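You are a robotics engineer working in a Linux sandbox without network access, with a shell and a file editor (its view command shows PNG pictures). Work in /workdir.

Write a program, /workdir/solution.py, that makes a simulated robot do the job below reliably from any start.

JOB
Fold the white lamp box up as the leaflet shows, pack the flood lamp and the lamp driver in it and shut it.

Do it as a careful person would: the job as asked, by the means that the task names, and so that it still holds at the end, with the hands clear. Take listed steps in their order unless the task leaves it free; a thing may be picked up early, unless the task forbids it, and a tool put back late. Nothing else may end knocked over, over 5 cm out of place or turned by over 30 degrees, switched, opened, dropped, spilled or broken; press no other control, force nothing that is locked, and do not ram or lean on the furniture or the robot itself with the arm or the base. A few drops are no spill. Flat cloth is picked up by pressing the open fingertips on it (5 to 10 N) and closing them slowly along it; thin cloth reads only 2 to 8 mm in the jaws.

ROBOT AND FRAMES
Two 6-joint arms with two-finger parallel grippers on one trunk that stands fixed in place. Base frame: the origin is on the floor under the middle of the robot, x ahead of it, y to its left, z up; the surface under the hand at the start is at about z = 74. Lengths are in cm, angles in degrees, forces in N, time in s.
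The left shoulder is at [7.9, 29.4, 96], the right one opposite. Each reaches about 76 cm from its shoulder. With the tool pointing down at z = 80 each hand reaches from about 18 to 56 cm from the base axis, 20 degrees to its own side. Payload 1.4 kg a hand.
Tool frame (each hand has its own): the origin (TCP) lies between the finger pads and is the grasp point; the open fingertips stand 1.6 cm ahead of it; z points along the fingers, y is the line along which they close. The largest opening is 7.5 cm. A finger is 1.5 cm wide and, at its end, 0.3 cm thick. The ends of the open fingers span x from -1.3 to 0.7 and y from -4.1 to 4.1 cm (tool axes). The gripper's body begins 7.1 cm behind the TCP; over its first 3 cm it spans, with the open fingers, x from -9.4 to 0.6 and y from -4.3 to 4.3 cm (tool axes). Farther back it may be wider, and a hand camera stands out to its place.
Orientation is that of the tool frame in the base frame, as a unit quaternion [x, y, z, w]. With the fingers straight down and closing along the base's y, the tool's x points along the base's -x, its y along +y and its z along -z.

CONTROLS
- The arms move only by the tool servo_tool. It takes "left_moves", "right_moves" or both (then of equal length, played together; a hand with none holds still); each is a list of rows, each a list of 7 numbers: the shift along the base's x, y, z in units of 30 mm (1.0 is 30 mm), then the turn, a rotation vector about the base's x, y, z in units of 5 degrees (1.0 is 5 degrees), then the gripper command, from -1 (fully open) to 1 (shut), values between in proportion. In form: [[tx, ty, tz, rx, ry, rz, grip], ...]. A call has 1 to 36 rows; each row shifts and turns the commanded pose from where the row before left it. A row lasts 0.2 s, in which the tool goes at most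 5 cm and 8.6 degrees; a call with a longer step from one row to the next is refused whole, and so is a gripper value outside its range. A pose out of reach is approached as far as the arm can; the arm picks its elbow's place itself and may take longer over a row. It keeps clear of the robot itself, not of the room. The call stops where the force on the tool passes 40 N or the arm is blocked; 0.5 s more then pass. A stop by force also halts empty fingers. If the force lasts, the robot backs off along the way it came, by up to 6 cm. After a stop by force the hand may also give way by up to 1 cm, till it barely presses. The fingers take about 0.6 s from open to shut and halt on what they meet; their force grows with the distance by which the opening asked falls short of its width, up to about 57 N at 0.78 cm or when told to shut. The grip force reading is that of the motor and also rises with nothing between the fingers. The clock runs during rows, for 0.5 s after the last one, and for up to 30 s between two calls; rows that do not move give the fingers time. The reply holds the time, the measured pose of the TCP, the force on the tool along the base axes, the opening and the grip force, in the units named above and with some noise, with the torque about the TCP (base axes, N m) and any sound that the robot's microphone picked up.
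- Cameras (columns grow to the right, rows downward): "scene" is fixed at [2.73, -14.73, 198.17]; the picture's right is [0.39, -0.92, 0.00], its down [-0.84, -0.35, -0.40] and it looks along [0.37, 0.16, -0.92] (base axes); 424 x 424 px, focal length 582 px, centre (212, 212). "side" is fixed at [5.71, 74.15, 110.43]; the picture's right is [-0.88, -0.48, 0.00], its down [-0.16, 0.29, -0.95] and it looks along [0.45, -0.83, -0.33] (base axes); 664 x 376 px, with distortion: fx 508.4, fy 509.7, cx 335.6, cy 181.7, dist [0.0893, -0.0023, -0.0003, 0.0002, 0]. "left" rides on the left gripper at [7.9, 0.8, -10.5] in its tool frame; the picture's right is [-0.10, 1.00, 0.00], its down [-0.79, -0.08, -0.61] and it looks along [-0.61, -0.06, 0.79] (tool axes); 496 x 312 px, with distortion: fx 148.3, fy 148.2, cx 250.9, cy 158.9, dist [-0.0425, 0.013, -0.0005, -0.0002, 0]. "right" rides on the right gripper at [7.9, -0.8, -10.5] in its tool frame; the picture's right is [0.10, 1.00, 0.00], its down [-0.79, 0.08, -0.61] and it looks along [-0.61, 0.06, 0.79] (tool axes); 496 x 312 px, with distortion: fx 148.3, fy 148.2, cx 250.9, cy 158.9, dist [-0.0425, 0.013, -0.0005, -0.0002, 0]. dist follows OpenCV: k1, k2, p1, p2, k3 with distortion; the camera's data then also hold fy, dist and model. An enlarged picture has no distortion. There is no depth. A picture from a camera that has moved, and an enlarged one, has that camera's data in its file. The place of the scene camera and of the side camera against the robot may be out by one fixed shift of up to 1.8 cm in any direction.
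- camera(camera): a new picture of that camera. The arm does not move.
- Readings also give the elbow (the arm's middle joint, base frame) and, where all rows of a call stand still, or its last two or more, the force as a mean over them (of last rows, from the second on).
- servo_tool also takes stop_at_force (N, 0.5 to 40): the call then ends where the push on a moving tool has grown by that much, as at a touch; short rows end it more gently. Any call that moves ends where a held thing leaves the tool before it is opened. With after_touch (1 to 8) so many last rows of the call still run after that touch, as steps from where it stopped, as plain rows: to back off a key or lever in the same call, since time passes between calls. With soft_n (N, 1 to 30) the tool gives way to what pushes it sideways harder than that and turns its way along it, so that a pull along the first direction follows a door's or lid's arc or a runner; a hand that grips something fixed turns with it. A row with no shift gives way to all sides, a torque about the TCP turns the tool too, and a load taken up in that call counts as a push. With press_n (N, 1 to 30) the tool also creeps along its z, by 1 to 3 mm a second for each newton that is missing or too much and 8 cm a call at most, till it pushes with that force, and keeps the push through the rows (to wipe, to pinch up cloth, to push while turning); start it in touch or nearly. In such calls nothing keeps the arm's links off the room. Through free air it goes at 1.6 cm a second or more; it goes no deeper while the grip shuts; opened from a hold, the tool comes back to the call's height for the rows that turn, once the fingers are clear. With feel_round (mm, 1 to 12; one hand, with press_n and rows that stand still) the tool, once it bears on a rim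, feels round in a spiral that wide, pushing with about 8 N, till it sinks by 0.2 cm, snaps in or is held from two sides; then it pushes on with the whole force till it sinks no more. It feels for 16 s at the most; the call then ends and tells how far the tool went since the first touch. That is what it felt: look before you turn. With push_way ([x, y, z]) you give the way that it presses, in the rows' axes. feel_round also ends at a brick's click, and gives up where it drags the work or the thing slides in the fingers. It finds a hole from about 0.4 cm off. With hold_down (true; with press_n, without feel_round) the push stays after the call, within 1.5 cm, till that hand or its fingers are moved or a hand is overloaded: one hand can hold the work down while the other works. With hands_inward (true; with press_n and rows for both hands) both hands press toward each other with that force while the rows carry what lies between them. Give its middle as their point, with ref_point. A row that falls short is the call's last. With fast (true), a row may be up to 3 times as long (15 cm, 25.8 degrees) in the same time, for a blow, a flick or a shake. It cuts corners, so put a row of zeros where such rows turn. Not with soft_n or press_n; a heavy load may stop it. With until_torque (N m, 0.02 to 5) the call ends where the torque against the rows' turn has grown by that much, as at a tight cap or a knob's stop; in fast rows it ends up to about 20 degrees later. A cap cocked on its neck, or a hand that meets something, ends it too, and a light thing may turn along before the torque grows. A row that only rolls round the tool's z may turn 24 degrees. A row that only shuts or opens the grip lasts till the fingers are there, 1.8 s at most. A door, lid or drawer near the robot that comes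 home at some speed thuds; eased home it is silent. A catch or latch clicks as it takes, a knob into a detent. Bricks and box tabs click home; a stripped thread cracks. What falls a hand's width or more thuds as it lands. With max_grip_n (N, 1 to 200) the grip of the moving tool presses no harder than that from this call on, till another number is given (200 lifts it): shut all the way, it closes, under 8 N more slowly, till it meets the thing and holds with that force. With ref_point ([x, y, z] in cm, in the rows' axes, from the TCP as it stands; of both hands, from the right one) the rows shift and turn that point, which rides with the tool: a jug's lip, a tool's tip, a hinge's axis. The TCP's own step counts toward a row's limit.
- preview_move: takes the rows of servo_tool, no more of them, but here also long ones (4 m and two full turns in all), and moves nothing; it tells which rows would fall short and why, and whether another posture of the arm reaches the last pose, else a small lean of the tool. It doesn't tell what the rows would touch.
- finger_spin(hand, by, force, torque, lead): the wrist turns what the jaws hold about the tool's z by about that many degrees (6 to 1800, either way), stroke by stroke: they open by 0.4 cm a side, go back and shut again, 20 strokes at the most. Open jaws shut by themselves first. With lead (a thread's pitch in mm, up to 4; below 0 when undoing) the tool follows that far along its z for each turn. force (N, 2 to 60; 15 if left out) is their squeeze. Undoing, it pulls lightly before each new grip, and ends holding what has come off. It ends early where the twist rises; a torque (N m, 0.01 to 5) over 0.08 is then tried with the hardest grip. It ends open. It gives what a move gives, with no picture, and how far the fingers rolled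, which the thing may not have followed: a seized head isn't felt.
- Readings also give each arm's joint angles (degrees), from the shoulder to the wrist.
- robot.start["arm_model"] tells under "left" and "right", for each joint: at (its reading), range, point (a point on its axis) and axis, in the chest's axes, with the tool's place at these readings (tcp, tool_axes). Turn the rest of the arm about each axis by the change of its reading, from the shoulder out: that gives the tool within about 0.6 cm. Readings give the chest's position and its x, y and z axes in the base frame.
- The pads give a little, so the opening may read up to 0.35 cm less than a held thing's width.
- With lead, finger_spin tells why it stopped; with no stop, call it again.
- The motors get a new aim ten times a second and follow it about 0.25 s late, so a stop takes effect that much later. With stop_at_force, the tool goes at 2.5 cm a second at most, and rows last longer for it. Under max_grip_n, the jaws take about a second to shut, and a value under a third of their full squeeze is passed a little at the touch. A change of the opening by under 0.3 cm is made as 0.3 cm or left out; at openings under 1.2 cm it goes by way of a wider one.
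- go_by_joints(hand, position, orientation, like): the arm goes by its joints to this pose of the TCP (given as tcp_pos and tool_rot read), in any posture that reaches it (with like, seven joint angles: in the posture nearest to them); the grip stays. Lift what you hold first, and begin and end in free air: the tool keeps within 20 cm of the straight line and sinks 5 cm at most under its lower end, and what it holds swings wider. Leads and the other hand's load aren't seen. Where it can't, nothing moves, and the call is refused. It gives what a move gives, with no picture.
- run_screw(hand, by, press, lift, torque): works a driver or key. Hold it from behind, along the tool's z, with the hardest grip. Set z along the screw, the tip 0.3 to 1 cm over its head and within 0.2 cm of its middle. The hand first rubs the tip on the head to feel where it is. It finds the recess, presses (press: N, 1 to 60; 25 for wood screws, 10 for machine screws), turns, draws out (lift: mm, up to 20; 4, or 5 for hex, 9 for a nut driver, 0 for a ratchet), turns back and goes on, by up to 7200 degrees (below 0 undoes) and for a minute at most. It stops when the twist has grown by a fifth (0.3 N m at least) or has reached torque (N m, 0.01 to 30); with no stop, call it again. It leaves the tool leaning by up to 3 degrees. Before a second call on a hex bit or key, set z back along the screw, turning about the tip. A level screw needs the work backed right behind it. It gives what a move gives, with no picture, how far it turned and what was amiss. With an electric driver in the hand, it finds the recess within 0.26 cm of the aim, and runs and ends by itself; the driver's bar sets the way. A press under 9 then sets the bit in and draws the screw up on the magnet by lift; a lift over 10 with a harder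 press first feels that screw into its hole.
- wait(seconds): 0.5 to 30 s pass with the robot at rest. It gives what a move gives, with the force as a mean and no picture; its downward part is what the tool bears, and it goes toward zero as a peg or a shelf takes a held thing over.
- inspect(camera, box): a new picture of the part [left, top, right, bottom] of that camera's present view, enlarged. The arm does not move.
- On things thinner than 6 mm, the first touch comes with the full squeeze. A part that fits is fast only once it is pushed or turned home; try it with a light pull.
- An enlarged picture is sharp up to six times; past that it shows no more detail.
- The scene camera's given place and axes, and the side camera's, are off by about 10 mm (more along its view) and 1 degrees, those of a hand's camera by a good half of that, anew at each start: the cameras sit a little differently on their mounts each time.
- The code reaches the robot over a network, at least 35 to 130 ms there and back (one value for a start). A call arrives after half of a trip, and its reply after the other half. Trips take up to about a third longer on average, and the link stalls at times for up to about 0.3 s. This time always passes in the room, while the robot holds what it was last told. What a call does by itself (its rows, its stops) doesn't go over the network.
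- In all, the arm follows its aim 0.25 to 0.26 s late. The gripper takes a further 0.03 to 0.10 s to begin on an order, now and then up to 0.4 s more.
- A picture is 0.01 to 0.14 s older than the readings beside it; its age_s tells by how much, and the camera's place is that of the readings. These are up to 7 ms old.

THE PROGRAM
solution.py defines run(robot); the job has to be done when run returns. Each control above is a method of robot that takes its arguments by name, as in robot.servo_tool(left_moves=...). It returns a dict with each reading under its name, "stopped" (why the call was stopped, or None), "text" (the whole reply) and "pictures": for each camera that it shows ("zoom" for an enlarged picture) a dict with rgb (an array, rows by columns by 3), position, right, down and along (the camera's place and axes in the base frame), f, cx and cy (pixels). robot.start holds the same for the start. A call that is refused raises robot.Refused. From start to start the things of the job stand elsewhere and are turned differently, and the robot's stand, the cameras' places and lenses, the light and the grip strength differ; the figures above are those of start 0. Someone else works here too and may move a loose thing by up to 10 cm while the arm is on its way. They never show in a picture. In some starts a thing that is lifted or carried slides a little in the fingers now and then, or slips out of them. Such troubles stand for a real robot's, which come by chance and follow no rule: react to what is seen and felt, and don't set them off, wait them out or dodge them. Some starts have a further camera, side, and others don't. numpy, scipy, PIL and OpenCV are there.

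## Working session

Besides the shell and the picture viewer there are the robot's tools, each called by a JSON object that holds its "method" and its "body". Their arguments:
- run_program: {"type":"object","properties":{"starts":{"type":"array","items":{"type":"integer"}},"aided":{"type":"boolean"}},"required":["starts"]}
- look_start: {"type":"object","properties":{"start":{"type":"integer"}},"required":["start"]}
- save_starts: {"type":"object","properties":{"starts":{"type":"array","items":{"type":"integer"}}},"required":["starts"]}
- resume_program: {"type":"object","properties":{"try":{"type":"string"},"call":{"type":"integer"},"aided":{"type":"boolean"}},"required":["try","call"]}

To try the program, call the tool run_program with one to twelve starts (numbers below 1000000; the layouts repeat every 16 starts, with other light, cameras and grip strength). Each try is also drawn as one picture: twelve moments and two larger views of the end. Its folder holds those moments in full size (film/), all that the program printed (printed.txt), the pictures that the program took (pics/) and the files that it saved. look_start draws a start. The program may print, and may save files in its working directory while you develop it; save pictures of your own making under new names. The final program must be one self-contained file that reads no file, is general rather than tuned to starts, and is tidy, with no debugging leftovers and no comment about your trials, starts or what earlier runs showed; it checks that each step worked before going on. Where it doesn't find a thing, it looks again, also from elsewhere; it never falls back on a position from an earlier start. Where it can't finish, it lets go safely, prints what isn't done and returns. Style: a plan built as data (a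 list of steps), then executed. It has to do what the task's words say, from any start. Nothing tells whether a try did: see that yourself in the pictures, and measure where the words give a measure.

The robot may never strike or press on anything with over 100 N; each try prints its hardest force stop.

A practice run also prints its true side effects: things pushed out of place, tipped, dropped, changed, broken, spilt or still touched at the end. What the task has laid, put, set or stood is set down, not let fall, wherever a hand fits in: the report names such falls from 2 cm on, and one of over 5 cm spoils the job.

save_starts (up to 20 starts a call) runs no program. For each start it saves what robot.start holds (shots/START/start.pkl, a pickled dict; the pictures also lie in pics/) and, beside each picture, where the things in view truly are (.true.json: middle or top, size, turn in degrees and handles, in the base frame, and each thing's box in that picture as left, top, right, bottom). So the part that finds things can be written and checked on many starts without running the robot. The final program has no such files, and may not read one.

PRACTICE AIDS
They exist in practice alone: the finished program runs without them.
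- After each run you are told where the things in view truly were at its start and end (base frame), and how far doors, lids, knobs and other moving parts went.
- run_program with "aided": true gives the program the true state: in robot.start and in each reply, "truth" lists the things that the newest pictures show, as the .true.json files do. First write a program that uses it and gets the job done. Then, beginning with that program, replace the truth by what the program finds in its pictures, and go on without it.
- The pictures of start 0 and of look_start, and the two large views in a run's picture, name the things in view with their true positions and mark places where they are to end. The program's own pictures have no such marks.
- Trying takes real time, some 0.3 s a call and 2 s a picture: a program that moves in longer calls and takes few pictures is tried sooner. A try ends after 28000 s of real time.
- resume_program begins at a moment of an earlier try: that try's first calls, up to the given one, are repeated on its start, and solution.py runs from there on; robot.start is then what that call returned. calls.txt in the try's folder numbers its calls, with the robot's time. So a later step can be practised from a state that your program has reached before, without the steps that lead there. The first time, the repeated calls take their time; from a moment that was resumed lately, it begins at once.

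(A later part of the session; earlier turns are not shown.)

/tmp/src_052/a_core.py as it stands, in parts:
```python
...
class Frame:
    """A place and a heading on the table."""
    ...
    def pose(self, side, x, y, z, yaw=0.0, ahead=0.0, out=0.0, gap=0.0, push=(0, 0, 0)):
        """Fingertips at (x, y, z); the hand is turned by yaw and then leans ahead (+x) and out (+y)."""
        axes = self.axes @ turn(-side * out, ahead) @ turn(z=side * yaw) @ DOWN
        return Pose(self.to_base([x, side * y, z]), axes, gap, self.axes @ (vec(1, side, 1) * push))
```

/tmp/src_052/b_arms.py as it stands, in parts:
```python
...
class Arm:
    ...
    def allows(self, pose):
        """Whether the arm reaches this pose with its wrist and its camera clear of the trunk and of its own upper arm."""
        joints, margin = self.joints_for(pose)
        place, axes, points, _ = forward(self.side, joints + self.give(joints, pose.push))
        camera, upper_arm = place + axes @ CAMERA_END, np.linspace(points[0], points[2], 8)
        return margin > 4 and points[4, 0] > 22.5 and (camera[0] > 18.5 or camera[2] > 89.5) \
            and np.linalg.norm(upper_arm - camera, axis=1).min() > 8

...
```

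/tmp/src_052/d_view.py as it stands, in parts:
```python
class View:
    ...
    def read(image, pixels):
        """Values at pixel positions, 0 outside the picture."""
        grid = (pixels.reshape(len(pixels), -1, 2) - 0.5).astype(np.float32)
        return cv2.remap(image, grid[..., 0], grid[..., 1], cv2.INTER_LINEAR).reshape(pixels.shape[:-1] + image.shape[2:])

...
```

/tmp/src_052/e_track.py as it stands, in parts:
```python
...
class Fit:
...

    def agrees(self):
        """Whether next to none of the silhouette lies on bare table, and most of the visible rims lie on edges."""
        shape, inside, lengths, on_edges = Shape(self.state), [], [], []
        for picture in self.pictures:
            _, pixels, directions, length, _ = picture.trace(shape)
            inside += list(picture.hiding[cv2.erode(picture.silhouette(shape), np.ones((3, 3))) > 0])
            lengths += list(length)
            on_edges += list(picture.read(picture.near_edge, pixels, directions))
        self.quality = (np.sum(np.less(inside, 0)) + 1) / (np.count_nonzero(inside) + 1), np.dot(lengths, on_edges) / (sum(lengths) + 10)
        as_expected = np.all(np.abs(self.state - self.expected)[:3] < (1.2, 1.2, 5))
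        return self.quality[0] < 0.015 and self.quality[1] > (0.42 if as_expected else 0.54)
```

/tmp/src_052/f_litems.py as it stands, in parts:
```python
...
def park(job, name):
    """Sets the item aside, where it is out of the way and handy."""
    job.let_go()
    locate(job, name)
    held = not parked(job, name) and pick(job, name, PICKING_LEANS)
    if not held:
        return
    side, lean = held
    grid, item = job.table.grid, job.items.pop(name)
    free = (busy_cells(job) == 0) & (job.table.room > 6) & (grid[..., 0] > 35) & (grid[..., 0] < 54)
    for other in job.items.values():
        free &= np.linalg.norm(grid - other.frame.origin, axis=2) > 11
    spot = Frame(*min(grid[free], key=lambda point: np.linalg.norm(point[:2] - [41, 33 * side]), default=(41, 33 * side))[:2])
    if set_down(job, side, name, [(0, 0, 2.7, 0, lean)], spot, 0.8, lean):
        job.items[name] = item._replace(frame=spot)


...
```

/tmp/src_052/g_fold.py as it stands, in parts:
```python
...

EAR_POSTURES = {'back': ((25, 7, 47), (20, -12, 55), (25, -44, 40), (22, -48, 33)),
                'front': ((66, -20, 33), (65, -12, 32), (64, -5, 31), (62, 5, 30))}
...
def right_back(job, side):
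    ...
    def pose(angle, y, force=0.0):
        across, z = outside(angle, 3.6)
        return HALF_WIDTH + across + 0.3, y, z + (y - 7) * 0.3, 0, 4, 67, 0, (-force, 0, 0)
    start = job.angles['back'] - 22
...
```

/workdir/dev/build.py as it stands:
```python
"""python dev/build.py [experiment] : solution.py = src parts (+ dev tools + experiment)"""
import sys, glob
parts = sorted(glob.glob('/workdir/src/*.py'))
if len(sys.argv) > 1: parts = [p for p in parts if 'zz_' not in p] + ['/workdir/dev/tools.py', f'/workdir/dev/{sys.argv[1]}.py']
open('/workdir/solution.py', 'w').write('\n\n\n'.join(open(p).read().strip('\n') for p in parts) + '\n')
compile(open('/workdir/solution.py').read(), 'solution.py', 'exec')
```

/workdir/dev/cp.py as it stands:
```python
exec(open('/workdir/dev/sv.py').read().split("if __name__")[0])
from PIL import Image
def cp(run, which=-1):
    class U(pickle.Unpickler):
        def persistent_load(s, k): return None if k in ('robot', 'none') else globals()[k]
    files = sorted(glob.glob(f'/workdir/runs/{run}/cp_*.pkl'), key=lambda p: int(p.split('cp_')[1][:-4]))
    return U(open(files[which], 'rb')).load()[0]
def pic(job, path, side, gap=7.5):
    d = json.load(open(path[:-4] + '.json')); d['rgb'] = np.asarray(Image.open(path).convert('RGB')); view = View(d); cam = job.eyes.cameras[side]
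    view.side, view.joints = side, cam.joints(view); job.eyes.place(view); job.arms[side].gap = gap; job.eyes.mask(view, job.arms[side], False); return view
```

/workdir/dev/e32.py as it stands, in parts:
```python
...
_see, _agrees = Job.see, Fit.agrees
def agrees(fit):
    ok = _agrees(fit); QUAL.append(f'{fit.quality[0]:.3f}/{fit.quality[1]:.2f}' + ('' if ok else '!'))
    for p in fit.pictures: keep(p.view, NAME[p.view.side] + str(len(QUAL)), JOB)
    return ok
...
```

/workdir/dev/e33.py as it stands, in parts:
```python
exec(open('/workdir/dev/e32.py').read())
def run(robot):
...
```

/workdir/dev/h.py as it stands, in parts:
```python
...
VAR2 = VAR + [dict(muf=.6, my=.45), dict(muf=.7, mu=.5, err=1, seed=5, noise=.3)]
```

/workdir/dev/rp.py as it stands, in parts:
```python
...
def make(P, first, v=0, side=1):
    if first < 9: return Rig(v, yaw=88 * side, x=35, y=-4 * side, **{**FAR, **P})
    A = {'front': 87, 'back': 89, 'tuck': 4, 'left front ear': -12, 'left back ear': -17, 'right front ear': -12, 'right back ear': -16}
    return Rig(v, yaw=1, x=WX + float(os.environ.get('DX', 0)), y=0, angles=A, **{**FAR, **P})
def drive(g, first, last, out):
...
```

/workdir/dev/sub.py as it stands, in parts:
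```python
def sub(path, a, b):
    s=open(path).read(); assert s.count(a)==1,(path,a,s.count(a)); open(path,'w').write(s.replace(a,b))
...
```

```bash
cd /workdir && export OMP_NUM_THREADS=1 && python - <<'E'
exec(open('dev/sub.py').read())
sub('src/g_fold.py', "'back': ((25, 7, 47),", "'back': ((25, -10, 47),")
sub('src/g_fold.py', "z + (y - 7) * 0.3, 0, 4, 67,", "z + (y - 7) * 0.3, 0, -8, 67,")
E
cat > /tmp/t2.py <<'E'
exec(open('/workdir/dev/rp.py').read().split("if __name__")[0])
c=int(sys.argv[1]); g = make(VAR2[c], 9); out=[]; drive(g, 9, int(sys.argv[2]), out); g.v=2
drive(g, int(sys.argv[2]), int(sys.argv[3]), out)
E
(timeout 500 python /tmp/t2.py 3 12 15 | cut -c1-250 | head -24) ; (timeout 500 python /tmp/t2.py 6 12 15 | cut -c1-250 | head -30)
```

```text
DO 12 fold the right front ear in
-1|54s r[ -8.  -10.6   1.8]F[0 0 0] 40.3 0.0 1 t0 front=72 lid=-2 tuck=3 lfe=98 lbe=104 rfe=-11 rbe=82   ['Lf1-lfe', 'box-Lf1', 'lfe-Lslide1']
-1|59s r[-5.3 -5.6  2.7]F[0 0 0] 40.3 0.0 1 t0 front=63 lid=-2 tuck=3 lfe=96 lbe=104 rfe=170 rbe=82   ['Lf1-lfe', 'Rf-1-rfe', 'Rf1-rfe', 'box-Lf1', 'fw-Lslide1', 'lfe-Lslide1']
-1|62s r[ -3.6 -15.    5.9]F[0 0 0] 40.3 0.0 1 t0 front=65 lid=-2 tuck=3 lfe=96 lbe=104 rfe=101 rbe=82   ['Lf1-lfe', 'Rf-1-rfe', 'box-Lf1', 'lfe-Lslide1']
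DO 13 set the front wall upright
-1|65s l[-3.  21.6 14. ]F[0 0 0] 40.3 0.0 1 t0 front=67 lid=-2 tuck=3 lfe=97 lbe=104 rfe=101 rbe=82   ['Lf1-lfe', 'box-Lf1', 'lfe-Lslide1']
-1|70s l[-1.3  3.8  4.9]F[0 0 0] r[ -3.1 -21.5  14. ]F[0 0 0] 40.3 0.0 1 t0 front=67 lid=-2 tuck=3 lfe=97 lbe=104 rfe=101 rbe=82   []
-1|71s l[-0.7  4.   0.9]F[0 0 0] 40.3 0.0 1 t0 front=67 lid=-2 tuck=3 lfe=97 lbe=104 rfe=101 rbe=82   []
-1|73s l[-0.6  4.   0.5]F[ 0  0 17] 40.3 0.0 1 t0 front=67 lid=-2 tuck=3 lfe=97 lbe=104 rfe=101 rbe=82   ['box-Lf-1']
-1|77s r[-8.3 -6.9  2.2]F[0 0 0] 40.3 0.0 1 t0 front=67 lid=-2 tuck=3 lfe=97 lbe=104 rfe=101 rbe=82   ['box-Lf-1']
-1|79s r[-5.8 -6.9  3.6]F[-2 -1  1] 40.3 0.0 1 t0 front=91 lid=-2 tuck=3 lfe=97 lbe=104 rfe=101 rbe=82   ['box-Lf-1', 'fw-Rf1']
-1|81s r[ -7. -20.  12.]F[0 0 0] 40.3 0.0 1 t0 front=88 lid=-2 tuck=3 lfe=97 lbe=104 rfe=101 rbe=82   ['box-Lf-1', 'fw-Rf1']
DO 14 set the back wall upright
-1|84s r[11.4 -9.8  0.8]F[  0 -19  19] 40.3 0.0 1 t0 front=88 lid=-2 tuck=3 lfe=97 lbe=104 rfe=101 rbe=82   ['Rbody-table', 'box-Lf-1']
-1|89s r[ 3.9 -6.9  3.3]F[0 0 0] 40.3 0.0 1 t0 front=88 tuck=3 lfe=97 lbe=104 rfe=101 rbe=100   ['Rbody-table', 'box-Lf-1', 'rbe-Rf-1', 'rbe-Rf1']
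-1|91s r[  3.1 -22.   10. ]F[0 0 0] 40.4 0.0 1 t0 front=88 tuck=3 lfe=97 lbe=104 rfe=101 rbe=82   ['box-Lf-1', 'rbe-Rf1']
DO 14 set the back wall upright
-1|94s r[11.4 -9.9  0.8]F[ -1 -11  11] 40.4 0.0 1 t0 front=88 tuck=3 lfe=97 lbe=104 rfe=101 rbe=82   ['Rbody-table', 'box-Lf-1']
-1|98s r[ 3.9 -6.9  3.3]F[0 0 0] 40.4 0.0 1 t0 front=88 tuck=3 lfe=97 lbe=104 rfe=101 rbe=101   ['Rbody-table', 'box-Lf-1', 'rbe-Rf-1', 'rbe-Rf1']
-1|100s r[  3.1 -22.   10.1]F[0 0 0] 40.4 0.0 2 t0 front=88 tuck=3 lfe=97 lbe=104 rfe=101 rbe=82   ['box-Lf-1', 'rbe-Rf1']
DO 14 set the back wall upright
-1|103s r[11.4 -9.9  0.8]F[0 0 0] 40.4 0.0 2 t0 front=88 tuck=3 lfe=97 lbe=104 rfe=101 rbe=82   ['Rbody-table', 'box-Lf-1']
-1|107s r[ 3.9 -6.9  3.3]F[0 0 0] 40.4 0.0 2 t0 front=88 tuck=3 lfe=97 lbe=104 rfe=101 rbe=100   ['Rbody-table', 'box-Lf-1', 'rbe-Rf-1', 'rbe-Rf1']
-1|109s r[  3.1 -22.   10.1]F[0 0 0] 40.5 0.0 2 t0 front=88 tuck=3 lfe=97 lbe=104 rfe=101 rbe=83   ['box-Lf-1', 'rbe-Rf1']
DO 12 fold the right front ear in
-1|54s r[ -8.1 -10.6   1.8]F[0 0 0] 40.2 -0.0 2 t0 front=70 back=28 tuck=3 lfe=99 lbe=98 rfe=-10 rbe=83   ['box-Lf1']
-1|59s r[-5.2 -5.7  2.7]F[1 0 0] 40.2 -0.0 2 t0 front=57 back=28 tuck=3 lfe=99 lbe=98 rfe=166 rbe=83   ['Rf-1-rfe', 'Rf1-rfe', 'box-Lf1', 'fw-Lslide1']
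-1|62s r[ -3.7 -15.    5.9]F[0 0 0] 40.2 -0.0 2 t0 front=67 back=28 tuck=3 lfe=99 lbe=98 rfe=98 rbe=83   ['Rf-1-rfe', 'box-Lf1']
DO 13 set the front wall upright
-1|65s l[-2.4 21.7 14. ]F[0 0 0] 40.2 -0.1 2 t25 front=68 back=26 lid=-2 tuck=3 lfe=99 lbe=98 rfe=98 rbe=83   ['box-Lf1', 'fw-Lf1']
-1|70s l[-1.3  3.8  4.9]F[0 0 0] r[ -3.1 -21.5  14. ]F[0 0 0] 38.8 -0.2 3 t25 front=68 back=26 lid=-2 tuck=3 lfe=99 lbe=98 rfe=98 rbe=83   ['fw-Lf-1']
-1|71s l[-0.7  4.1  0.9]F[0 0 0] 38.1 -0.2 3 t8 front=83 back=25 lid=-2 tuck=3 lfe=99 lbe=98 rfe=98 rbe=83   ['box-Lf-1', 'fw-Lbody']
-1|73s l[-0.8  4.2  0.1]F[ 0  0 16] 38.0 -0.2 3 t0 front=83 back=25 lid=-2 tuck=3 lfe=99 lbe=98 rfe=98 rbe=83   ['box-Lf-1', 'fw-Lbody']
-1|77s l[-0.9 21.4 14. ]F[0 0 0] 37.8 -0.3 3 t24 front=83 back=25 lid=-2 tuck=3 lfe=99 lbe=98 rfe=98 rbe=83   ['box-Lf-1']
-1|81s l[-1.3  3.8  4.9]F[0 0 0] r[ -3.1 -21.7  13.9]F[0 0 0] 36.9 -0.4 4 t20 front=83 back=24 lid=-2 tuck=3 lfe=99 lbe=98 rfe=98 rbe=83   ['fw-Lf-1']
-1|82s l[-0.7  4.1  0.9]F[0 0 0] 36.4 -0.5 4 t9 front=85 back=24 lid=-2 tuck=3 lfe=99 lbe=98 rfe=98 rbe=83   ['fw-Lbody', 'fw-Lf-1', 'fw-Lslide-1']
-1|84s l[-0.8  4.2  0.1]F[ 0  0 16] 36.3 -0.5 4 t0 front=85 back=24 lid=-2 tuck=3 lfe=99 lbe=98 rfe=98 rbe=83   ['box-Lf-1', 'fw-Lbody']
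-1|88s l[-0.9 21.9 14. ]F[0 0 0] 36.1 -0.5 4 t24 front=84 back=25 lid=-2 tuck=3 lfe=99 lbe=98 rfe=98 rbe=83   ['box-Lf-1', 'fw-Lf-1']
-1|92s l[-1.3  3.8  4.9]F[0 0 0] r[ -3.1 -21.5  14. ]F[0 0 0] 35.2 -0.6 4 t19 front=84 back=23 lid=-2 tuck=3 lfe=99 lbe=98 rfe=98 rbe=83   ['fw-Lf-1']
-1|93s l[-0.6  4.1  0.9]F[0 0 0] 34.8 -0.6 4 t9 front=84 back=22 lid=-2 tuck=3 lfe=99 lbe=98 rfe=98 rbe=83   ['box-Lf-1', 'fw-Lbody', 'fw-Lf-1']
-1|95s l[-0.8  4.2  0.1]F[ 0  0 16] 34.7 -0.7 5 t0 front=84 back=22 lid=-2 tuck=3 lfe=99 lbe=98 rfe=98 rbe=83   ['box-Lf-1', 'fw-Lbody']
```

```bash
cd /workdir && export OMP_NUM_THREADS=1 && python - <<'E'
exec(open('dev/sub.py').read())
sub('src/f_litems.py', """    spot = Frame(*min(grid[free], key=lambda point: np.linalg.norm(point[:2] - [41, 33 * side]), default=(41, 33 * side))[:2])
""", """    best = Frame(41, 33 * side)
    spots = (Frame(x, y) for x, y, _ in sorted(grid[free], key=lambda point: np.linalg.norm(point - best.origin)))
    spot = next((spot for spot in spots if all(job.arms[side].allows(spot.pose(side, x, 0, z, 0, lean)) for x, z in ((0, 0), (-2, 10)))), best)
""")
sub('src/e_track.py', """    def agrees(self):
        \"\"\"Whether next to none of the silhouette lies on bare table, and most of the visible rims lie on edges.\"\"\"
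""", """    def shares(self):
        \"\"\"The share of the silhouette that lies on bare table, and the share of the visible rims that lies on edges.\"\"\"
""")
sub('src/e_track.py', """        self.quality = (np.sum(np.less(inside, 0)) + 1) / (np.count_nonzero(inside) + 1), np.dot(lengths, on_edges) / (sum(lengths) + 10)
        as_expected = np.all(np.abs(self.state - self.expected)[:3] < (1.2, 1.2, 5))
        return self.quality[0] < 0.015 and self.quality[1] > (0.42 if as_expected else 0.54)""",
"""        return (np.sum(np.less(inside, 0)) + 1) / (np.count_nonzero(inside) + 1), np.dot(lengths, on_edges) / (sum(lengths) + 10)

    def agrees(self):
        on_table, on_edges = self.shares()
        as_expected = np.all(np.abs(self.state - self.expected)[:3] < (1.2, 1.2, 5))
        return on_table < 0.015 and on_edges > (0.42 if as_expected else 0.54)""")
sub('dev/e32.py', "ok = _agrees(fit); QUAL", "ok = _agrees(fit); fit.quality = fit.shares(); QUAL")
E
grep -n quality dev/ts.py; python - <<'E'
import sys, glob, numpy as np
for p in sorted(glob.glob('/workdir/src/*.py')): exec(compile(open(p).read(), p, 'exec'))
class A(Arm):
    def __init__(s, side): s.side, s.errors = side, np.zeros(6)
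for lean in (-40,-25,-10,5,22):
    print(lean)
    for y in (28,33,40,48):
        print(y, ''.join('#' if all(A(-1).allows(Frame(x,-y).pose(-1, dx,0,z,0,lean)) for dx,z in ((0,0),(-2,10))) else '.' for x in range(35,55)), ''.join('#' if all(A(-1).allows(Frame(x,-y).pose(-1, dx,0,z,0,lean)) for dx,z in ((0,0),(0,3))) else '.' for x in range(35,55)))
E
```

```text
51:    r = dict(c, ok=ok, err=err, true=tv, quality=getattr(fit, 'quality', (0, 0)), time=time.process_time() - t, fit=fit if pictures else None, views=views if pictures else None)
57:        print(r['run'][:3] + '_' + r['run'][9:], r['n'], 'step', r['step'], 'F' if r['usual'] else ' ', r['err'][:3], *[f'{k}:{v}' for k, v in bad.items()], f"{r['quality'][0]:.3f}/{r['quality'][1]:.2f}", '' if r['ok'] else 'REJECTED')
-40
28 ..################## ####################
33 ..################## ####################
40 ..################## ####################
48 ..################## ####################
-25
28 #################### ####################
33 #################### ####################
40 #################### ####################
48 #################### ####################
-10
28 #################### ####################
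33 #################### ####################
40 #################### ####################
48 #################### ####################
5
28 #################... #################...
33 #################... #################...
40 ################.... ################....
48 ##############...... ##############......
22
28 #######............. #########...........
33 #######............. #########...........
40 ######.............. ########............
48 ####................ ######..............
```

```bash
cd /workdir && sed -i "s/getattr(fit, 'quality', (0, 0))/fit.shares()/" dev/ts.py && python dev/build.py e32
```

```text
(no output)
```

{"method": "run_program", "body": {"starts": [104,106,107,108,120,123,101,109,111,98,99,103], "aided": true}}

```text
start 104: the program ran to its end; ended at 213 s after 110 calls; force stops 0; side effects: sales box left inner is still touched; picture: runs/053_start104/film.png
truly, at the start (base frame, cm): white lamp box middle [33.7, -17.4, 74.1], turned 57.0 degrees; flood lamp middle [47.3, 19.3, 75.2], turned -116.0 degrees; white lamp box inside top [33.3, -17.2, 74.2], turned 57.0 degrees; lamp driver middle [44.1, -36.4, 74.9], turned 110.0 degrees; red plug middle [37.2, 49.6, 74.6], turned -90.0 degrees; red lead middle [27.9, 51.9, 74.3]; red plug middle [37.2, 54.3, 74.6], turned -90.0 degrees; white lamp box left inner wall middle [23.6, -32.7, 74.1], turned to -0.0 degrees (shut 90.0, open 0.0); white lamp box left wall top middle [25.4, -29.9, 74.1], turned to -0.0 degrees (shut 90.0, open 0.0); white lamp box left outer wall middle [27.2, -27.2, 74.1], turned to -0.0 degrees (shut 90.0, open 0.0); white lamp box left front ear middle [34.5, -30.6, 74.1], turned to -0.0 degrees (shut 90.0, open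 0.0); white lamp box left back ear middle [21.1, -21.8, 74.1], turned to 0.0 degrees (shut 90.0, open 0.0); white lamp box left lid wing middle [14.5, -16.8, 74.1], turned to 0.0 degrees (shut 90.0, open 0.0); white lamp box right lid wing middle [25.5, 0.0, 74.1], turned to 0.0 degrees (shut 90.0, open 0.0); white lamp box front wall middle [40.5, -21.9, 74.1], turned to 0.0 degrees (shut 90.0, open 0.0)
truly, at the end (base frame, cm): white lamp box middle [33.0, -3.6, 77.3], turned 6.0 degrees; flood lamp middle [39.8, 33.0, 75.2], turned -89.0 degrees; white lamp box inside top [33.0, -3.2, 77.1], turned 6.0 degrees; lamp driver middle [44.1, -36.4, 74.9], turned 110.0 degrees; white lamp box tuck flap middle [31.0, 16.3, 85.1], turned to 1.3 degrees (shut 90.0, open 0.0); white lamp box front wall middle [33.3, -6.9, 82.9], turned to 76.0 degrees (shut 90.0, open 0.0); white lamp box lid middle [31.7, 9.9, 80.8], turned to -1.4 degrees (shut 90.0, open 0.0); white lamp box left front ear middle [22.9, -8.3, 82.9], turned to -10.3 degrees (shut 90.0, open 0.0); white lamp box right lid wing middle [41.7, 10.9, 80.9], turned to 0.3 degrees (shut 90.0, open 0.0); white lamp box left lid wing middle [21.6, 8.9, 80.8], turned to 0.1 degrees (shut 90.0, open 0.0); white lamp box right front ear middle [43.8, -6.2, 83.0], turned to -10.3 degrees (shut 90.0, open 0.0); white lamp box back wall middle [32.3, 3.2, 76.3], turned to 68.0 degrees (shut 90.0, open 0.0); white lamp box left outer wall middle [21.4, -4.8, 77.1], turned to -2.2 degrees (shut 90.0, open 0.0); white lamp box left wall top middle [18.1, -5.2, 77.0], turned to 0.1 degrees (shut 90.0, open 0.0); white lamp box right back ear middle [42.8, 4.3, 75.9], turned to -9.6 degrees (shut 90.0, open 0.0); white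 lamp box left back ear middle [21.8, 2.2, 75.9], turned to -8.0 degrees (shut 90.0, open 0.0)
truly, parts that move: white lamp box left inner wall turns from 90 (shut) to 0 (open) degrees: -0 at the start, -0.2 to -0 on the way, -0.2 at the end; white lamp box left wall top turns from 90 (shut) to 0 (open) degrees: -0 at the start, -0 to 0.4 on the way, 0.1 at the end; white lamp box left outer wall turns from 90 (shut) to 0 (open) degrees: -0 at the start, -2.2 to 0.4 on the way, -2.2 at the end; white lamp box left front ear turns from 90 (shut) to 0 (open) degrees: -0 at the start, -24.6 to 0.4 on the way, -10.3 at the end; white lamp box left back ear turns from 90 (shut) to 0 (open) degrees: 0 at the start, -31.3 to 0.4 on the way, -8 at the end; white lamp box left lid wing turns from 90 (shut) to 0 (open) degrees: 0 at the start, 0 to 0.1 on the way, 0.1 at the end; white lamp box right lid wing turns from 90 (shut) to 0 (open) degrees: 0 at the start, -0.4 to 1.1 on the way, 0.3 at the end; white lamp box front wall turns from 90 (shut) to 0 (open) degrees: 0 at the start, -0.1 to 151.4 on the way, 76 at the end

start 106: the program ran to its end; ended at 605 s after 293 calls; force stops 1, the hardest at 40 N; side effects: none; picture: runs/053_start106/film.png
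truly, at the start (base frame, cm): white lamp box middle [24.9, -7.2, 74.1], turned -111.0 degrees; flood lamp middle [37.7, 33.8, 75.2], turned 85.0 degrees; white lamp box inside top [25.3, -7.3, 74.2], turned -111.0 degrees; lamp driver middle [44.5, -26.8, 74.9], turned 81.0 degrees; white lamp box left outer wall middle [29.1, 3.7, 74.1], turned to -0.0 degrees (shut 90.0, open 0.0); white lamp box left wall top middle [30.3, 6.8, 74.1], turned to -0.0 degrees (shut 90.0, open 0.0); white lamp box back wall middle [32.5, -10.2, 74.1], turned to -0.0 degrees (shut 90.0, open 0.0); white lamp box right back ear middle [28.5, -20.0, 74.1], turned to 0.0 degrees (shut 90.0, open 0.0); white lamp box left front ear middle [21.2, 5.6, 74.1], turned to -0.0 degrees (shut 90.0, open 0.0); white lamp box left inner wall middle [31.5, 9.9, 74.1], turned to -0.0 degrees (shut 90.0, open 0.0); white lamp box right lid wing middle [36.5, -22.5, 74.1], turned to 0.0 degrees (shut 90.0, open 0.0); white lamp box lid middle [40.1, -13.1, 74.1], turned to -0.0 degrees (shut 90.0, open 0.0); white lamp box right outer wall middle [20.6, -18.1, 74.1], turned to -0.0 degrees (shut 90.0, open 0.0); white lamp box left back ear middle [36.2, -0.2, 74.1], turned to 0.0 degrees (shut 90.0, open 0.0); white lamp box right wall top middle [19.4, -21.2, 74.1], turned to -0.0 degrees (shut 90.0, open 0.0); white lamp box front wall middle [17.3, -4.2, 74.1], turned to 0.0 degrees (shut 90.0, open 0.0)
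truly, at the end (base frame, cm): white lamp box middle [40.3, -0.2, 74.1], turned -86.0 degrees; flood lamp middle [39.5, 1.9, 75.4], turned 93.0 degrees; white lamp box inside top [40.7, -0.2, 74.2], turned -86.0 degrees; lamp driver middle [39.8, -3.9, 75.1], turned 3.0 degrees; white lamp box right wall top middle [40.8, -8.6, 80.3], turned to 90.2 degrees (shut 90.0, open 0.0); white lamp box left wall top middle [39.7, 8.1, 80.3], turned to 86.9 degrees (shut 90.0, open 0.0); white lamp box right outer wall middle [40.8, -8.8, 77.2], turned to 89.6 degrees (shut 90.0, open 0.0); white lamp box left front ear middle [36.8, 7.9, 77.1], turned to 89.4 degrees (shut 90.0, open 0.0); white lamp box right lid wing middle [40.8, -8.0, 77.8], turned to 89.7 degrees (shut 90.0, open 0.0); white lamp box right inner wall middle [40.8, -8.3, 77.3], turned to 89.1 degrees (shut 90.0, open 0.0); white lamp box left outer wall middle [39.7, 8.3, 77.2], turned to 89.6 degrees (shut 90.0, open 0.0); white lamp box left lid wing middle [39.8, 7.5, 77.8], turned to 89.1 degrees (shut 90.0, open 0.0); white lamp box left inner wall middle [39.8, 7.8, 77.3], turned to 92.4 degrees (shut 90.0, open 0.0); white lamp box right back ear middle [43.6, -8.4, 77.0], turned to 89.5 degrees (shut 90.0, open 0.0); white lamp box left back ear middle [42.5, 8.3, 77.0], turned to 89.5 degrees (shut 90.0, open 0.0); white lamp box lid middle [40.3, -0.2, 80.1], turned to 91.2 degrees (shut 90.0, open 0.0)
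truly, parts that move: white lamp box left outer wall turns from 90 (shut) to 0 (open) degrees: -0 at the start, -0 to 90.4 on the way, 89.6 at the end; white lamp box left wall top turns from 90 (shut) to 0 (open) degrees: -0 at the start, -0.2 to 92.5 on the way, 86.9 at the end; white lamp box back wall turns from 90 (shut) to 0 (open) degrees: -0 at the start, -0 to 154 on the way, 91.1 at the end; white lamp box right back ear turns from 90 (shut) to 0 (open) degrees: 0 at the start, -32.1 to 152.3 on the way, 89.5 at the end; white lamp box left front ear turns from 90 (shut) to 0 (open) degrees: -0 at the start, -14.5 to 159.5 on the way, 89.4 at the end; white lamp box left inner wall turns from 90 (shut) to 0 (open) degrees: -0 at the start, -0.3 to 106.3 on the way, 92.4 at the end; white lamp box right lid wing turns from 90 (shut) to 0 (open) degrees: 0 at the start, -1 to 164 on the way, 89.7 at the end; white lamp box lid turns from 90 (shut) to 0 (open) degrees: -0 at the start, -3 to 91.3 on the way, 91.2 at the end

start 107: the program ran to its end; ended at 653 s after 324 calls; force stops 1, the hardest at 40 N; side effects: none; picture: runs/053_start107/film.png
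truly, at the start (base frame, cm): white lamp box middle [35.3, 7.7, 74.1], turned -58.0 degrees; flood lamp middle [22.6, 35.9, 75.2], turned 154.0 degrees; white lamp box inside top [35.6, 7.9, 74.2], turned -58.0 degrees; lamp driver middle [29.8, -20.9, 74.9], turned -42.0 degrees; white lamp box right front ear middle [34.2, -5.6, 74.1], turned to -0.0 degrees (shut 90.0, open 0.0); white lamp box front wall middle [28.4, 3.3, 74.1], turned to 0.0 degrees (shut 90.0, open 0.0); white lamp box right outer wall middle [41.6, -2.2, 74.1], turned to -0.0 degrees (shut 90.0, open 0.0); white lamp box left outer wall middle [29.0, 17.5, 74.1], turned to -0.0 degrees (shut 90.0, open 0.0); white lamp box left wall top middle [27.2, 20.3, 74.1], turned to -0.0 degrees (shut 90.0, open 0.0); white lamp box right wall top middle [43.4, -5.0, 74.1], turned to -0.0 degrees (shut 90.0, open 0.0); white lamp box left inner wall middle [25.5, 23.1, 74.1], turned to -0.0 degrees (shut 90.0, open 0.0); white lamp box left front ear middle [22.8, 12.3, 74.1], turned to -0.0 degrees (shut 90.0, open 0.0); white lamp box left back ear middle [36.4, 20.9, 74.1], turned to 0.0 degrees (shut 90.0, open 0.0); white lamp box right inner wall middle [45.1, -7.8, 74.1], turned to -0.0 degrees (shut 90.0, open 0.0); white lamp box back wall middle [42.2, 12.1, 74.1], turned to -0.0 degrees (shut 90.0, open 0.0); white lamp box right back ear middle [47.8, 3.0, 74.1], turned to 0.0 degrees (shut 90.0, open 0.0)
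truly, at the end (base frame, cm): white lamp box middle [39.6, -0.1, 74.1], turned -89.0 degrees; flood lamp middle [38.5, 2.4, 75.4], turned 179.0 degrees; white lamp box inside top [40.0, -0.1, 74.2], turned -89.0 degrees; lamp driver middle [39.0, -3.3, 75.1], turned 4.0 degrees; white lamp box left wall top middle [39.5, 8.2, 80.3], turned to 94.4 degrees (shut 90.0, open 0.0); white lamp box right wall top middle [39.6, -8.5, 80.3], turned to 91.7 degrees (shut 90.0, open 0.0); white lamp box left front ear middle [36.6, 8.2, 77.1], turned to 89.5 degrees (shut 90.0, open 0.0); white lamp box left outer wall middle [39.5, 8.5, 77.2], turned to 89.6 degrees (shut 90.0, open 0.0); white lamp box right front ear middle [36.7, -8.5, 77.1], turned to 89.5 degrees (shut 90.0, open 0.0); white lamp box left lid wing middle [39.5, 7.6, 77.8], turned to 89.1 degrees (shut 90.0, open 0.0); white lamp box left inner wall middle [39.5, 7.9, 77.2], turned to 84.9 degrees (shut 90.0, open 0.0); white lamp box right outer wall middle [39.6, -8.8, 77.2], turned to 89.6 degrees (shut 90.0, open 0.0); white lamp box right lid wing middle [39.6, -7.9, 77.8], turned to 89.1 degrees (shut 90.0, open 0.0); white lamp box right inner wall middle [39.6, -8.2, 77.3], turned to 87.7 degrees (shut 90.0, open 0.0); white lamp box left back ear middle [42.3, 8.2, 77.0], turned to 89.5 degrees (shut 90.0, open 0.0); white lamp box right back ear middle [42.4, -8.5, 77.0], turned to 89.5 degrees (shut 90.0, open 0.0)
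truly, parts that move: white lamp box right front ear turns from 90 (shut) to 0 (open) degrees: -0 at the start, -25.1 to 167.2 on the way, 89.5 at the end; white lamp box front wall turns from 90 (shut) to 0 (open) degrees: 0 at the start, 0 to 151.6 on the way, 89.3 at the end; white lamp box right outer wall turns from 90 (shut) to 0 (open) degrees: -0 at the start, -0 to 90.5 on the way, 89.6 at the end; white lamp box left outer wall turns from 90 (shut) to 0 (open) degrees: -0 at the start, -0 to 90.5 on the way, 89.6 at the end; white lamp box left wall top turns from 90 (shut) to 0 (open) degrees: -0 at the start, -0 to 96.2 on the way, 94.4 at the end; white lamp box right wall top turns from 90 (shut) to 0 (open) degrees: -0 at the start, -0 to 93.4 on the way, 91.7 at the end; white lamp box left inner wall turns from 90 (shut) to 0 (open) degrees: -0 at the start, -0 to 107.5 on the way, 84.9 at the end; white lamp box left front ear turns from 90 (shut) to 0 (open) degrees: -0 at the start, -25.1 to 167.5 on the way, 89.5 at the end

start 108: the program ran to its end; ended at 163 s after 144 calls; force stops 0; side effects: none; picture: runs/053_start108/film.png
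truly, at the start (base frame, cm): white lamp box middle [27.2, -3.7, 74.1], turned -135.0 degrees; flood lamp middle [20.9, 25.4, 75.2], turned -16.0 degrees; white lamp box inside top [27.5, -4.0, 74.2], turned -135.0 degrees; lamp driver middle [24.5, -43.1, 74.9], turned 148.0 degrees; white lamp box right lid wing middle [31.8, -22.3, 74.1], turned to 0.0 degrees (shut 90.0, open 0.0); white lamp box front wall middle [21.4, 2.0, 74.1], turned to 0.0 degrees (shut 90.0, open 0.0); white lamp box left front ear middle [28.9, 9.5, 74.1], turned to -0.0 degrees (shut 90.0, open 0.0); white lamp box left outer wall middle [35.4, 4.6, 74.1], turned to -0.0 degrees (shut 90.0, open 0.0); white lamp box right back ear middle [25.5, -16.9, 74.1], turned to 0.0 degrees (shut 90.0, open 0.0); white lamp box left wall top middle [37.8, 7.0, 74.1], turned to -0.0 degrees (shut 90.0, open 0.0); white lamp box lid middle [38.8, -15.1, 74.1], turned to -0.0 degrees (shut 90.0, open 0.0); white lamp box tuck flap middle [44.3, -20.6, 74.1], turned to -0.0 degrees (shut 90.0, open 0.0); white lamp box back wall middle [33.1, -9.5, 74.1], turned to -0.0 degrees (shut 90.0, open 0.0); white lamp box left back ear middle [40.4, -1.8, 74.1], turned to 0.0 degrees (shut 90.0, open 0.0); white lamp box left inner wall middle [40.1, 9.3, 74.1], turned to -0.0 degrees (shut 90.0, open 0.0); white lamp box right front ear middle [14.1, -5.6, 74.1], turned to -0.0 degrees (shut 90.0, open 0.0)
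truly, at the end (base frame, cm): white lamp box middle [27.2, -3.7, 74.1], turned -135.0 degrees; flood lamp middle [20.9, 25.0, 75.2], turned -16.0 degrees; white lamp box inside top [27.5, -4.0, 74.2], turned -135.0 degrees; lamp driver middle [42.5, -33.7, 74.9], turned 180.0 degrees; white lamp box right lid wing middle [31.8, -22.3, 74.1], turned to 0.0 degrees (shut 90.0, open 0.0); white lamp box right back ear middle [25.5, -16.9, 74.1], turned to 0.0 degrees (shut 90.0, open 0.0); white lamp box lid middle [38.8, -15.1, 74.1], turned to -0.0 degrees (shut 90.0, open 0.0); white lamp box tuck flap middle [44.3, -20.6, 74.1], turned to -0.0 degrees (shut 90.0, open 0.0); white lamp box left front ear middle [28.9, 9.5, 74.1], turned to -0.0 degrees (shut 90.0, open 0.0); white lamp box back wall middle [33.1, -9.5, 74.1], turned to -0.0 degrees (shut 90.0, open 0.0); white lamp box right outer wall middle [19.0, -12.0, 74.1], turned to -0.0 degrees (shut 90.0, open 0.0); white lamp box right wall top middle [16.7, -14.4, 74.1], turned to -0.0 degrees (shut 90.0, open 0.0); white lamp box right inner wall middle [14.4, -16.7, 74.1], turned to -0.0 degrees (shut 90.0, open 0.0); white lamp box front wall middle [21.4, 2.0, 74.1], turned to 0.0 degrees (shut 90.0, open 0.0); white lamp box left lid wing middle [45.9, -8.0, 74.1], turned to 0.0 degrees (shut 90.0, open 0.0); white lamp box left inner wall middle [40.1, 9.3, 74.1], turned to -0.0 degrees (shut 90.0, open 0.0)
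truly, parts that move: white lamp box right lid wing turns from 90 (shut) to 0 (open) degrees: 0 at the start, 0 to 0 on the way, 0 at the end; white lamp box front wall turns from 90 (shut) to 0 (open) degrees: 0 at the start, 0 to 0 on the way, 0 at the end; white lamp box left front ear turns from 90 (shut) to 0 (open) degrees: -0 at the start, -0 to -0 on the way, -0 at the end; white lamp box left outer wall turns from 90 (shut) to 0 (open) degrees: -0 at the start, -0 to -0 on the way, -0 at the end; white lamp box right back ear turns from 90 (shut) to 0 (open) degrees: 0 at the start, 0 to 0 on the way, 0 at the end; white lamp box left wall top turns from 90 (shut) to 0 (open) degrees: -0 at the start, -0 to -0 on the way, -0 at the end; white lamp box lid turns from 90 (shut) to 0 (open) degrees: -0 at the start, -0 to -0 on the way, -0 at the end; white lamp box tuck flap turns from 90 (shut) to 0 (open) degrees: -0 at the start, -0 to -0 on the way, -0 at the end

start 120: the program ran to its end; ended at 623 s after 306 calls; force stops 2, the hardest at 40 N; side effects: none; picture: runs/053_start120/film.png
truly, at the start (base frame, cm): white lamp box middle [33.7, -17.4, 74.1], turned 57.0 degrees; flood lamp middle [47.3, 19.3, 75.2], turned -116.0 degrees; white lamp box inside top [33.3, -17.2, 74.2], turned 57.0 degrees; lamp driver middle [44.1, -36.4, 74.9], turned 110.0 degrees; white lamp box left front ear middle [34.5, -30.6, 74.1], turned to -0.0 degrees (shut 90.0, open 0.0); white lamp box left outer wall middle [27.2, -27.2, 74.1], turned to -0.0 degrees (shut 90.0, open 0.0); white lamp box left wall top middle [25.4, -29.9, 74.1], turned to -0.0 degrees (shut 90.0, open 0.0); white lamp box front wall middle [40.5, -21.9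, 74.1], turned to 0.0 degrees (shut 90.0, open 0.0); white lamp box left inner wall middle [23.6, -32.7, 74.1], turned to -0.0 degrees (shut 90.0, open 0.0); red plug middle [37.2, 49.6, 74.6], turned -90.0 degrees; red lead middle [27.9, 51.9, 74.3]; white lamp box left back ear middle [21.1, -21.8, 74.1], turned to 0.0 degrees (shut 90.0, open 0.0); red plug middle [37.2, 54.3, 74.6], turned -90.0 degrees; white lamp box back wall middle [26.8, -12.9, 74.1], turned to -0.0 degrees (shut 90.0, open 0.0); white lamp box right front ear middle [46.2, -13.0, 74.1], turned to -0.0 degrees (shut 90.0, open 0.0); white lamp box left lid wing middle [14.5, -16.8, 74.1], turned to 0.0 degrees (shut 90.0, open 0.0)
truly, at the end (base frame, cm): white lamp box middle [37.8, 1.1, 74.1], turned -87.0 degrees; flood lamp middle [36.7, 3.4, 75.4], turned -87.0 degrees; white lamp box inside top [38.2, 1.1, 74.2], turned -87.0 degrees; lamp driver middle [37.7, -2.4, 75.1], turned -177.0 degrees; white lamp box left wall top middle [37.4, 9.5, 80.3], turned to 95.1 degrees (shut 90.0, open 0.0); white lamp box left front ear middle [34.5, 9.3, 77.1], turned to 89.5 degrees (shut 90.0, open 0.0); white lamp box left outer wall middle [37.4, 9.7, 77.2], turned to 89.6 degrees (shut 90.0, open 0.0); white lamp box left lid wing middle [37.4, 8.9, 77.8], turned to 89.1 degrees (shut 90.0, open 0.0); white lamp box left inner wall middle [37.4, 9.2, 77.2], turned to 84.2 degrees (shut 90.0, open 0.0); white lamp box right wall top middle [38.2, -7.2, 80.3], turned to 90.0 degrees (shut 90.0, open 0.0); white lamp box left back ear middle [40.2, 9.6, 77.0], turned to 89.5 degrees (shut 90.0, open 0.0); white lamp box right front ear middle [35.3, -7.4, 77.1], turned to 89.4 degrees (shut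 90.0, open 0.0); white lamp box right outer wall middle [38.2, -7.5, 77.2], turned to 89.6 degrees (shut 90.0, open 0.0); white lamp box right lid wing middle [38.2, -6.6, 77.8], turned to 89.1 degrees (shut 90.0, open 0.0); white lamp box right inner wall middle [38.2, -6.9, 77.3], turned to 89.3 degrees (shut 90.0, open 0.0); white lamp box right back ear middle [41.0, -7.1, 77.0], turned to 89.5 degrees (shut 90.0, open 0.0)
truly, parts that move: white lamp box left front ear turns from 90 (shut) to 0 (open) degrees: -0 at the start, -29 to 165.3 on the way, 89.5 at the end; white lamp box left outer wall turns from 90 (shut) to 0 (open) degrees: -0 at the start, -0 to 90.3 on the way, 89.6 at the end; white lamp box left wall top turns from 90 (shut) to 0 (open) degrees: -0 at the start, -0.2 to 100.3 on the way, 95.1 at the end; white lamp box front wall turns from 90 (shut) to 0 (open) degrees: 0 at the start, 0 to 153.6 on the way, 89.3 at the end; white lamp box left inner wall turns from 90 (shut) to 0 (open) degrees: -0 at the start, -0.2 to 110.1 on the way, 84.2 at the end; white lamp box left back ear turns from 90 (shut) to 0 (open) degrees: 0 at the start, -22.4 to 153.7 on the way, 89.5 at the end; white lamp box back wall turns from 90 (shut) to 0 (open) degrees: -0 at the start, -0 to 150.3 on the way, 91.1 at the end; white lamp box right front ear turns from 90 (shut) to 0 (open) degrees: -0 at the start, -29 to 166.3 on the way, 89.4 at the end

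start 123: the program ran to its end; ended at 634 s after 313 calls; force stops 0; side effects: none; picture: runs/053_start123/film.png
truly, at the start (base frame, cm): white lamp box middle [35.3, 7.6, 74.1], turned -58.0 degrees; flood lamp middle [22.6, 35.9, 75.2], turned 154.0 degrees; white lamp box inside top [35.6, 7.9, 74.2], turned -58.0 degrees; lamp driver middle [29.7, -20.9, 74.9], turned -42.0 degrees; white lamp box left back ear middle [36.4, 20.9, 74.1], turned to 0.0 degrees (shut 90.0, open 0.0); white lamp box left wall top middle [27.2, 20.3, 74.1], turned to -0.0 degrees (shut 90.0, open 0.0); white lamp box left outer wall middle [29.0, 17.5, 74.1], turned to -0.0 degrees (shut 90.0, open 0.0); white lamp box left inner wall middle [25.5, 23.1, 74.1], turned to -0.0 degrees (shut 90.0, open 0.0); white lamp box front wall middle [28.4, 3.3, 74.1], turned to 0.0 degrees (shut 90.0, open 0.0); white lamp box right front ear middle [34.2, -5.6, 74.1], turned to -0.0 degrees (shut 90.0, open 0.0); white lamp box left lid wing middle [43.7, 24.9, 74.1], turned to 0.0 degrees (shut 90.0, open 0.0); white lamp box left front ear middle [22.9, 12.3, 74.1], turned to -0.0 degrees (shut 90.0, open 0.0); white lamp box back wall middle [42.2, 12.0, 74.1], turned to -0.0 degrees (shut 90.0, open 0.0); white lamp box right outer wall middle [41.6, -2.2, 74.1], turned to -0.0 degrees (shut 90.0, open 0.0); white lamp box right wall top middle [43.4, -5.0, 74.1], turned to -0.0 degrees (shut 90.0, open 0.0); white lamp box lid middle [49.1, 16.4, 74.1], turned to -0.0 degrees (shut 90.0, open 0.0)
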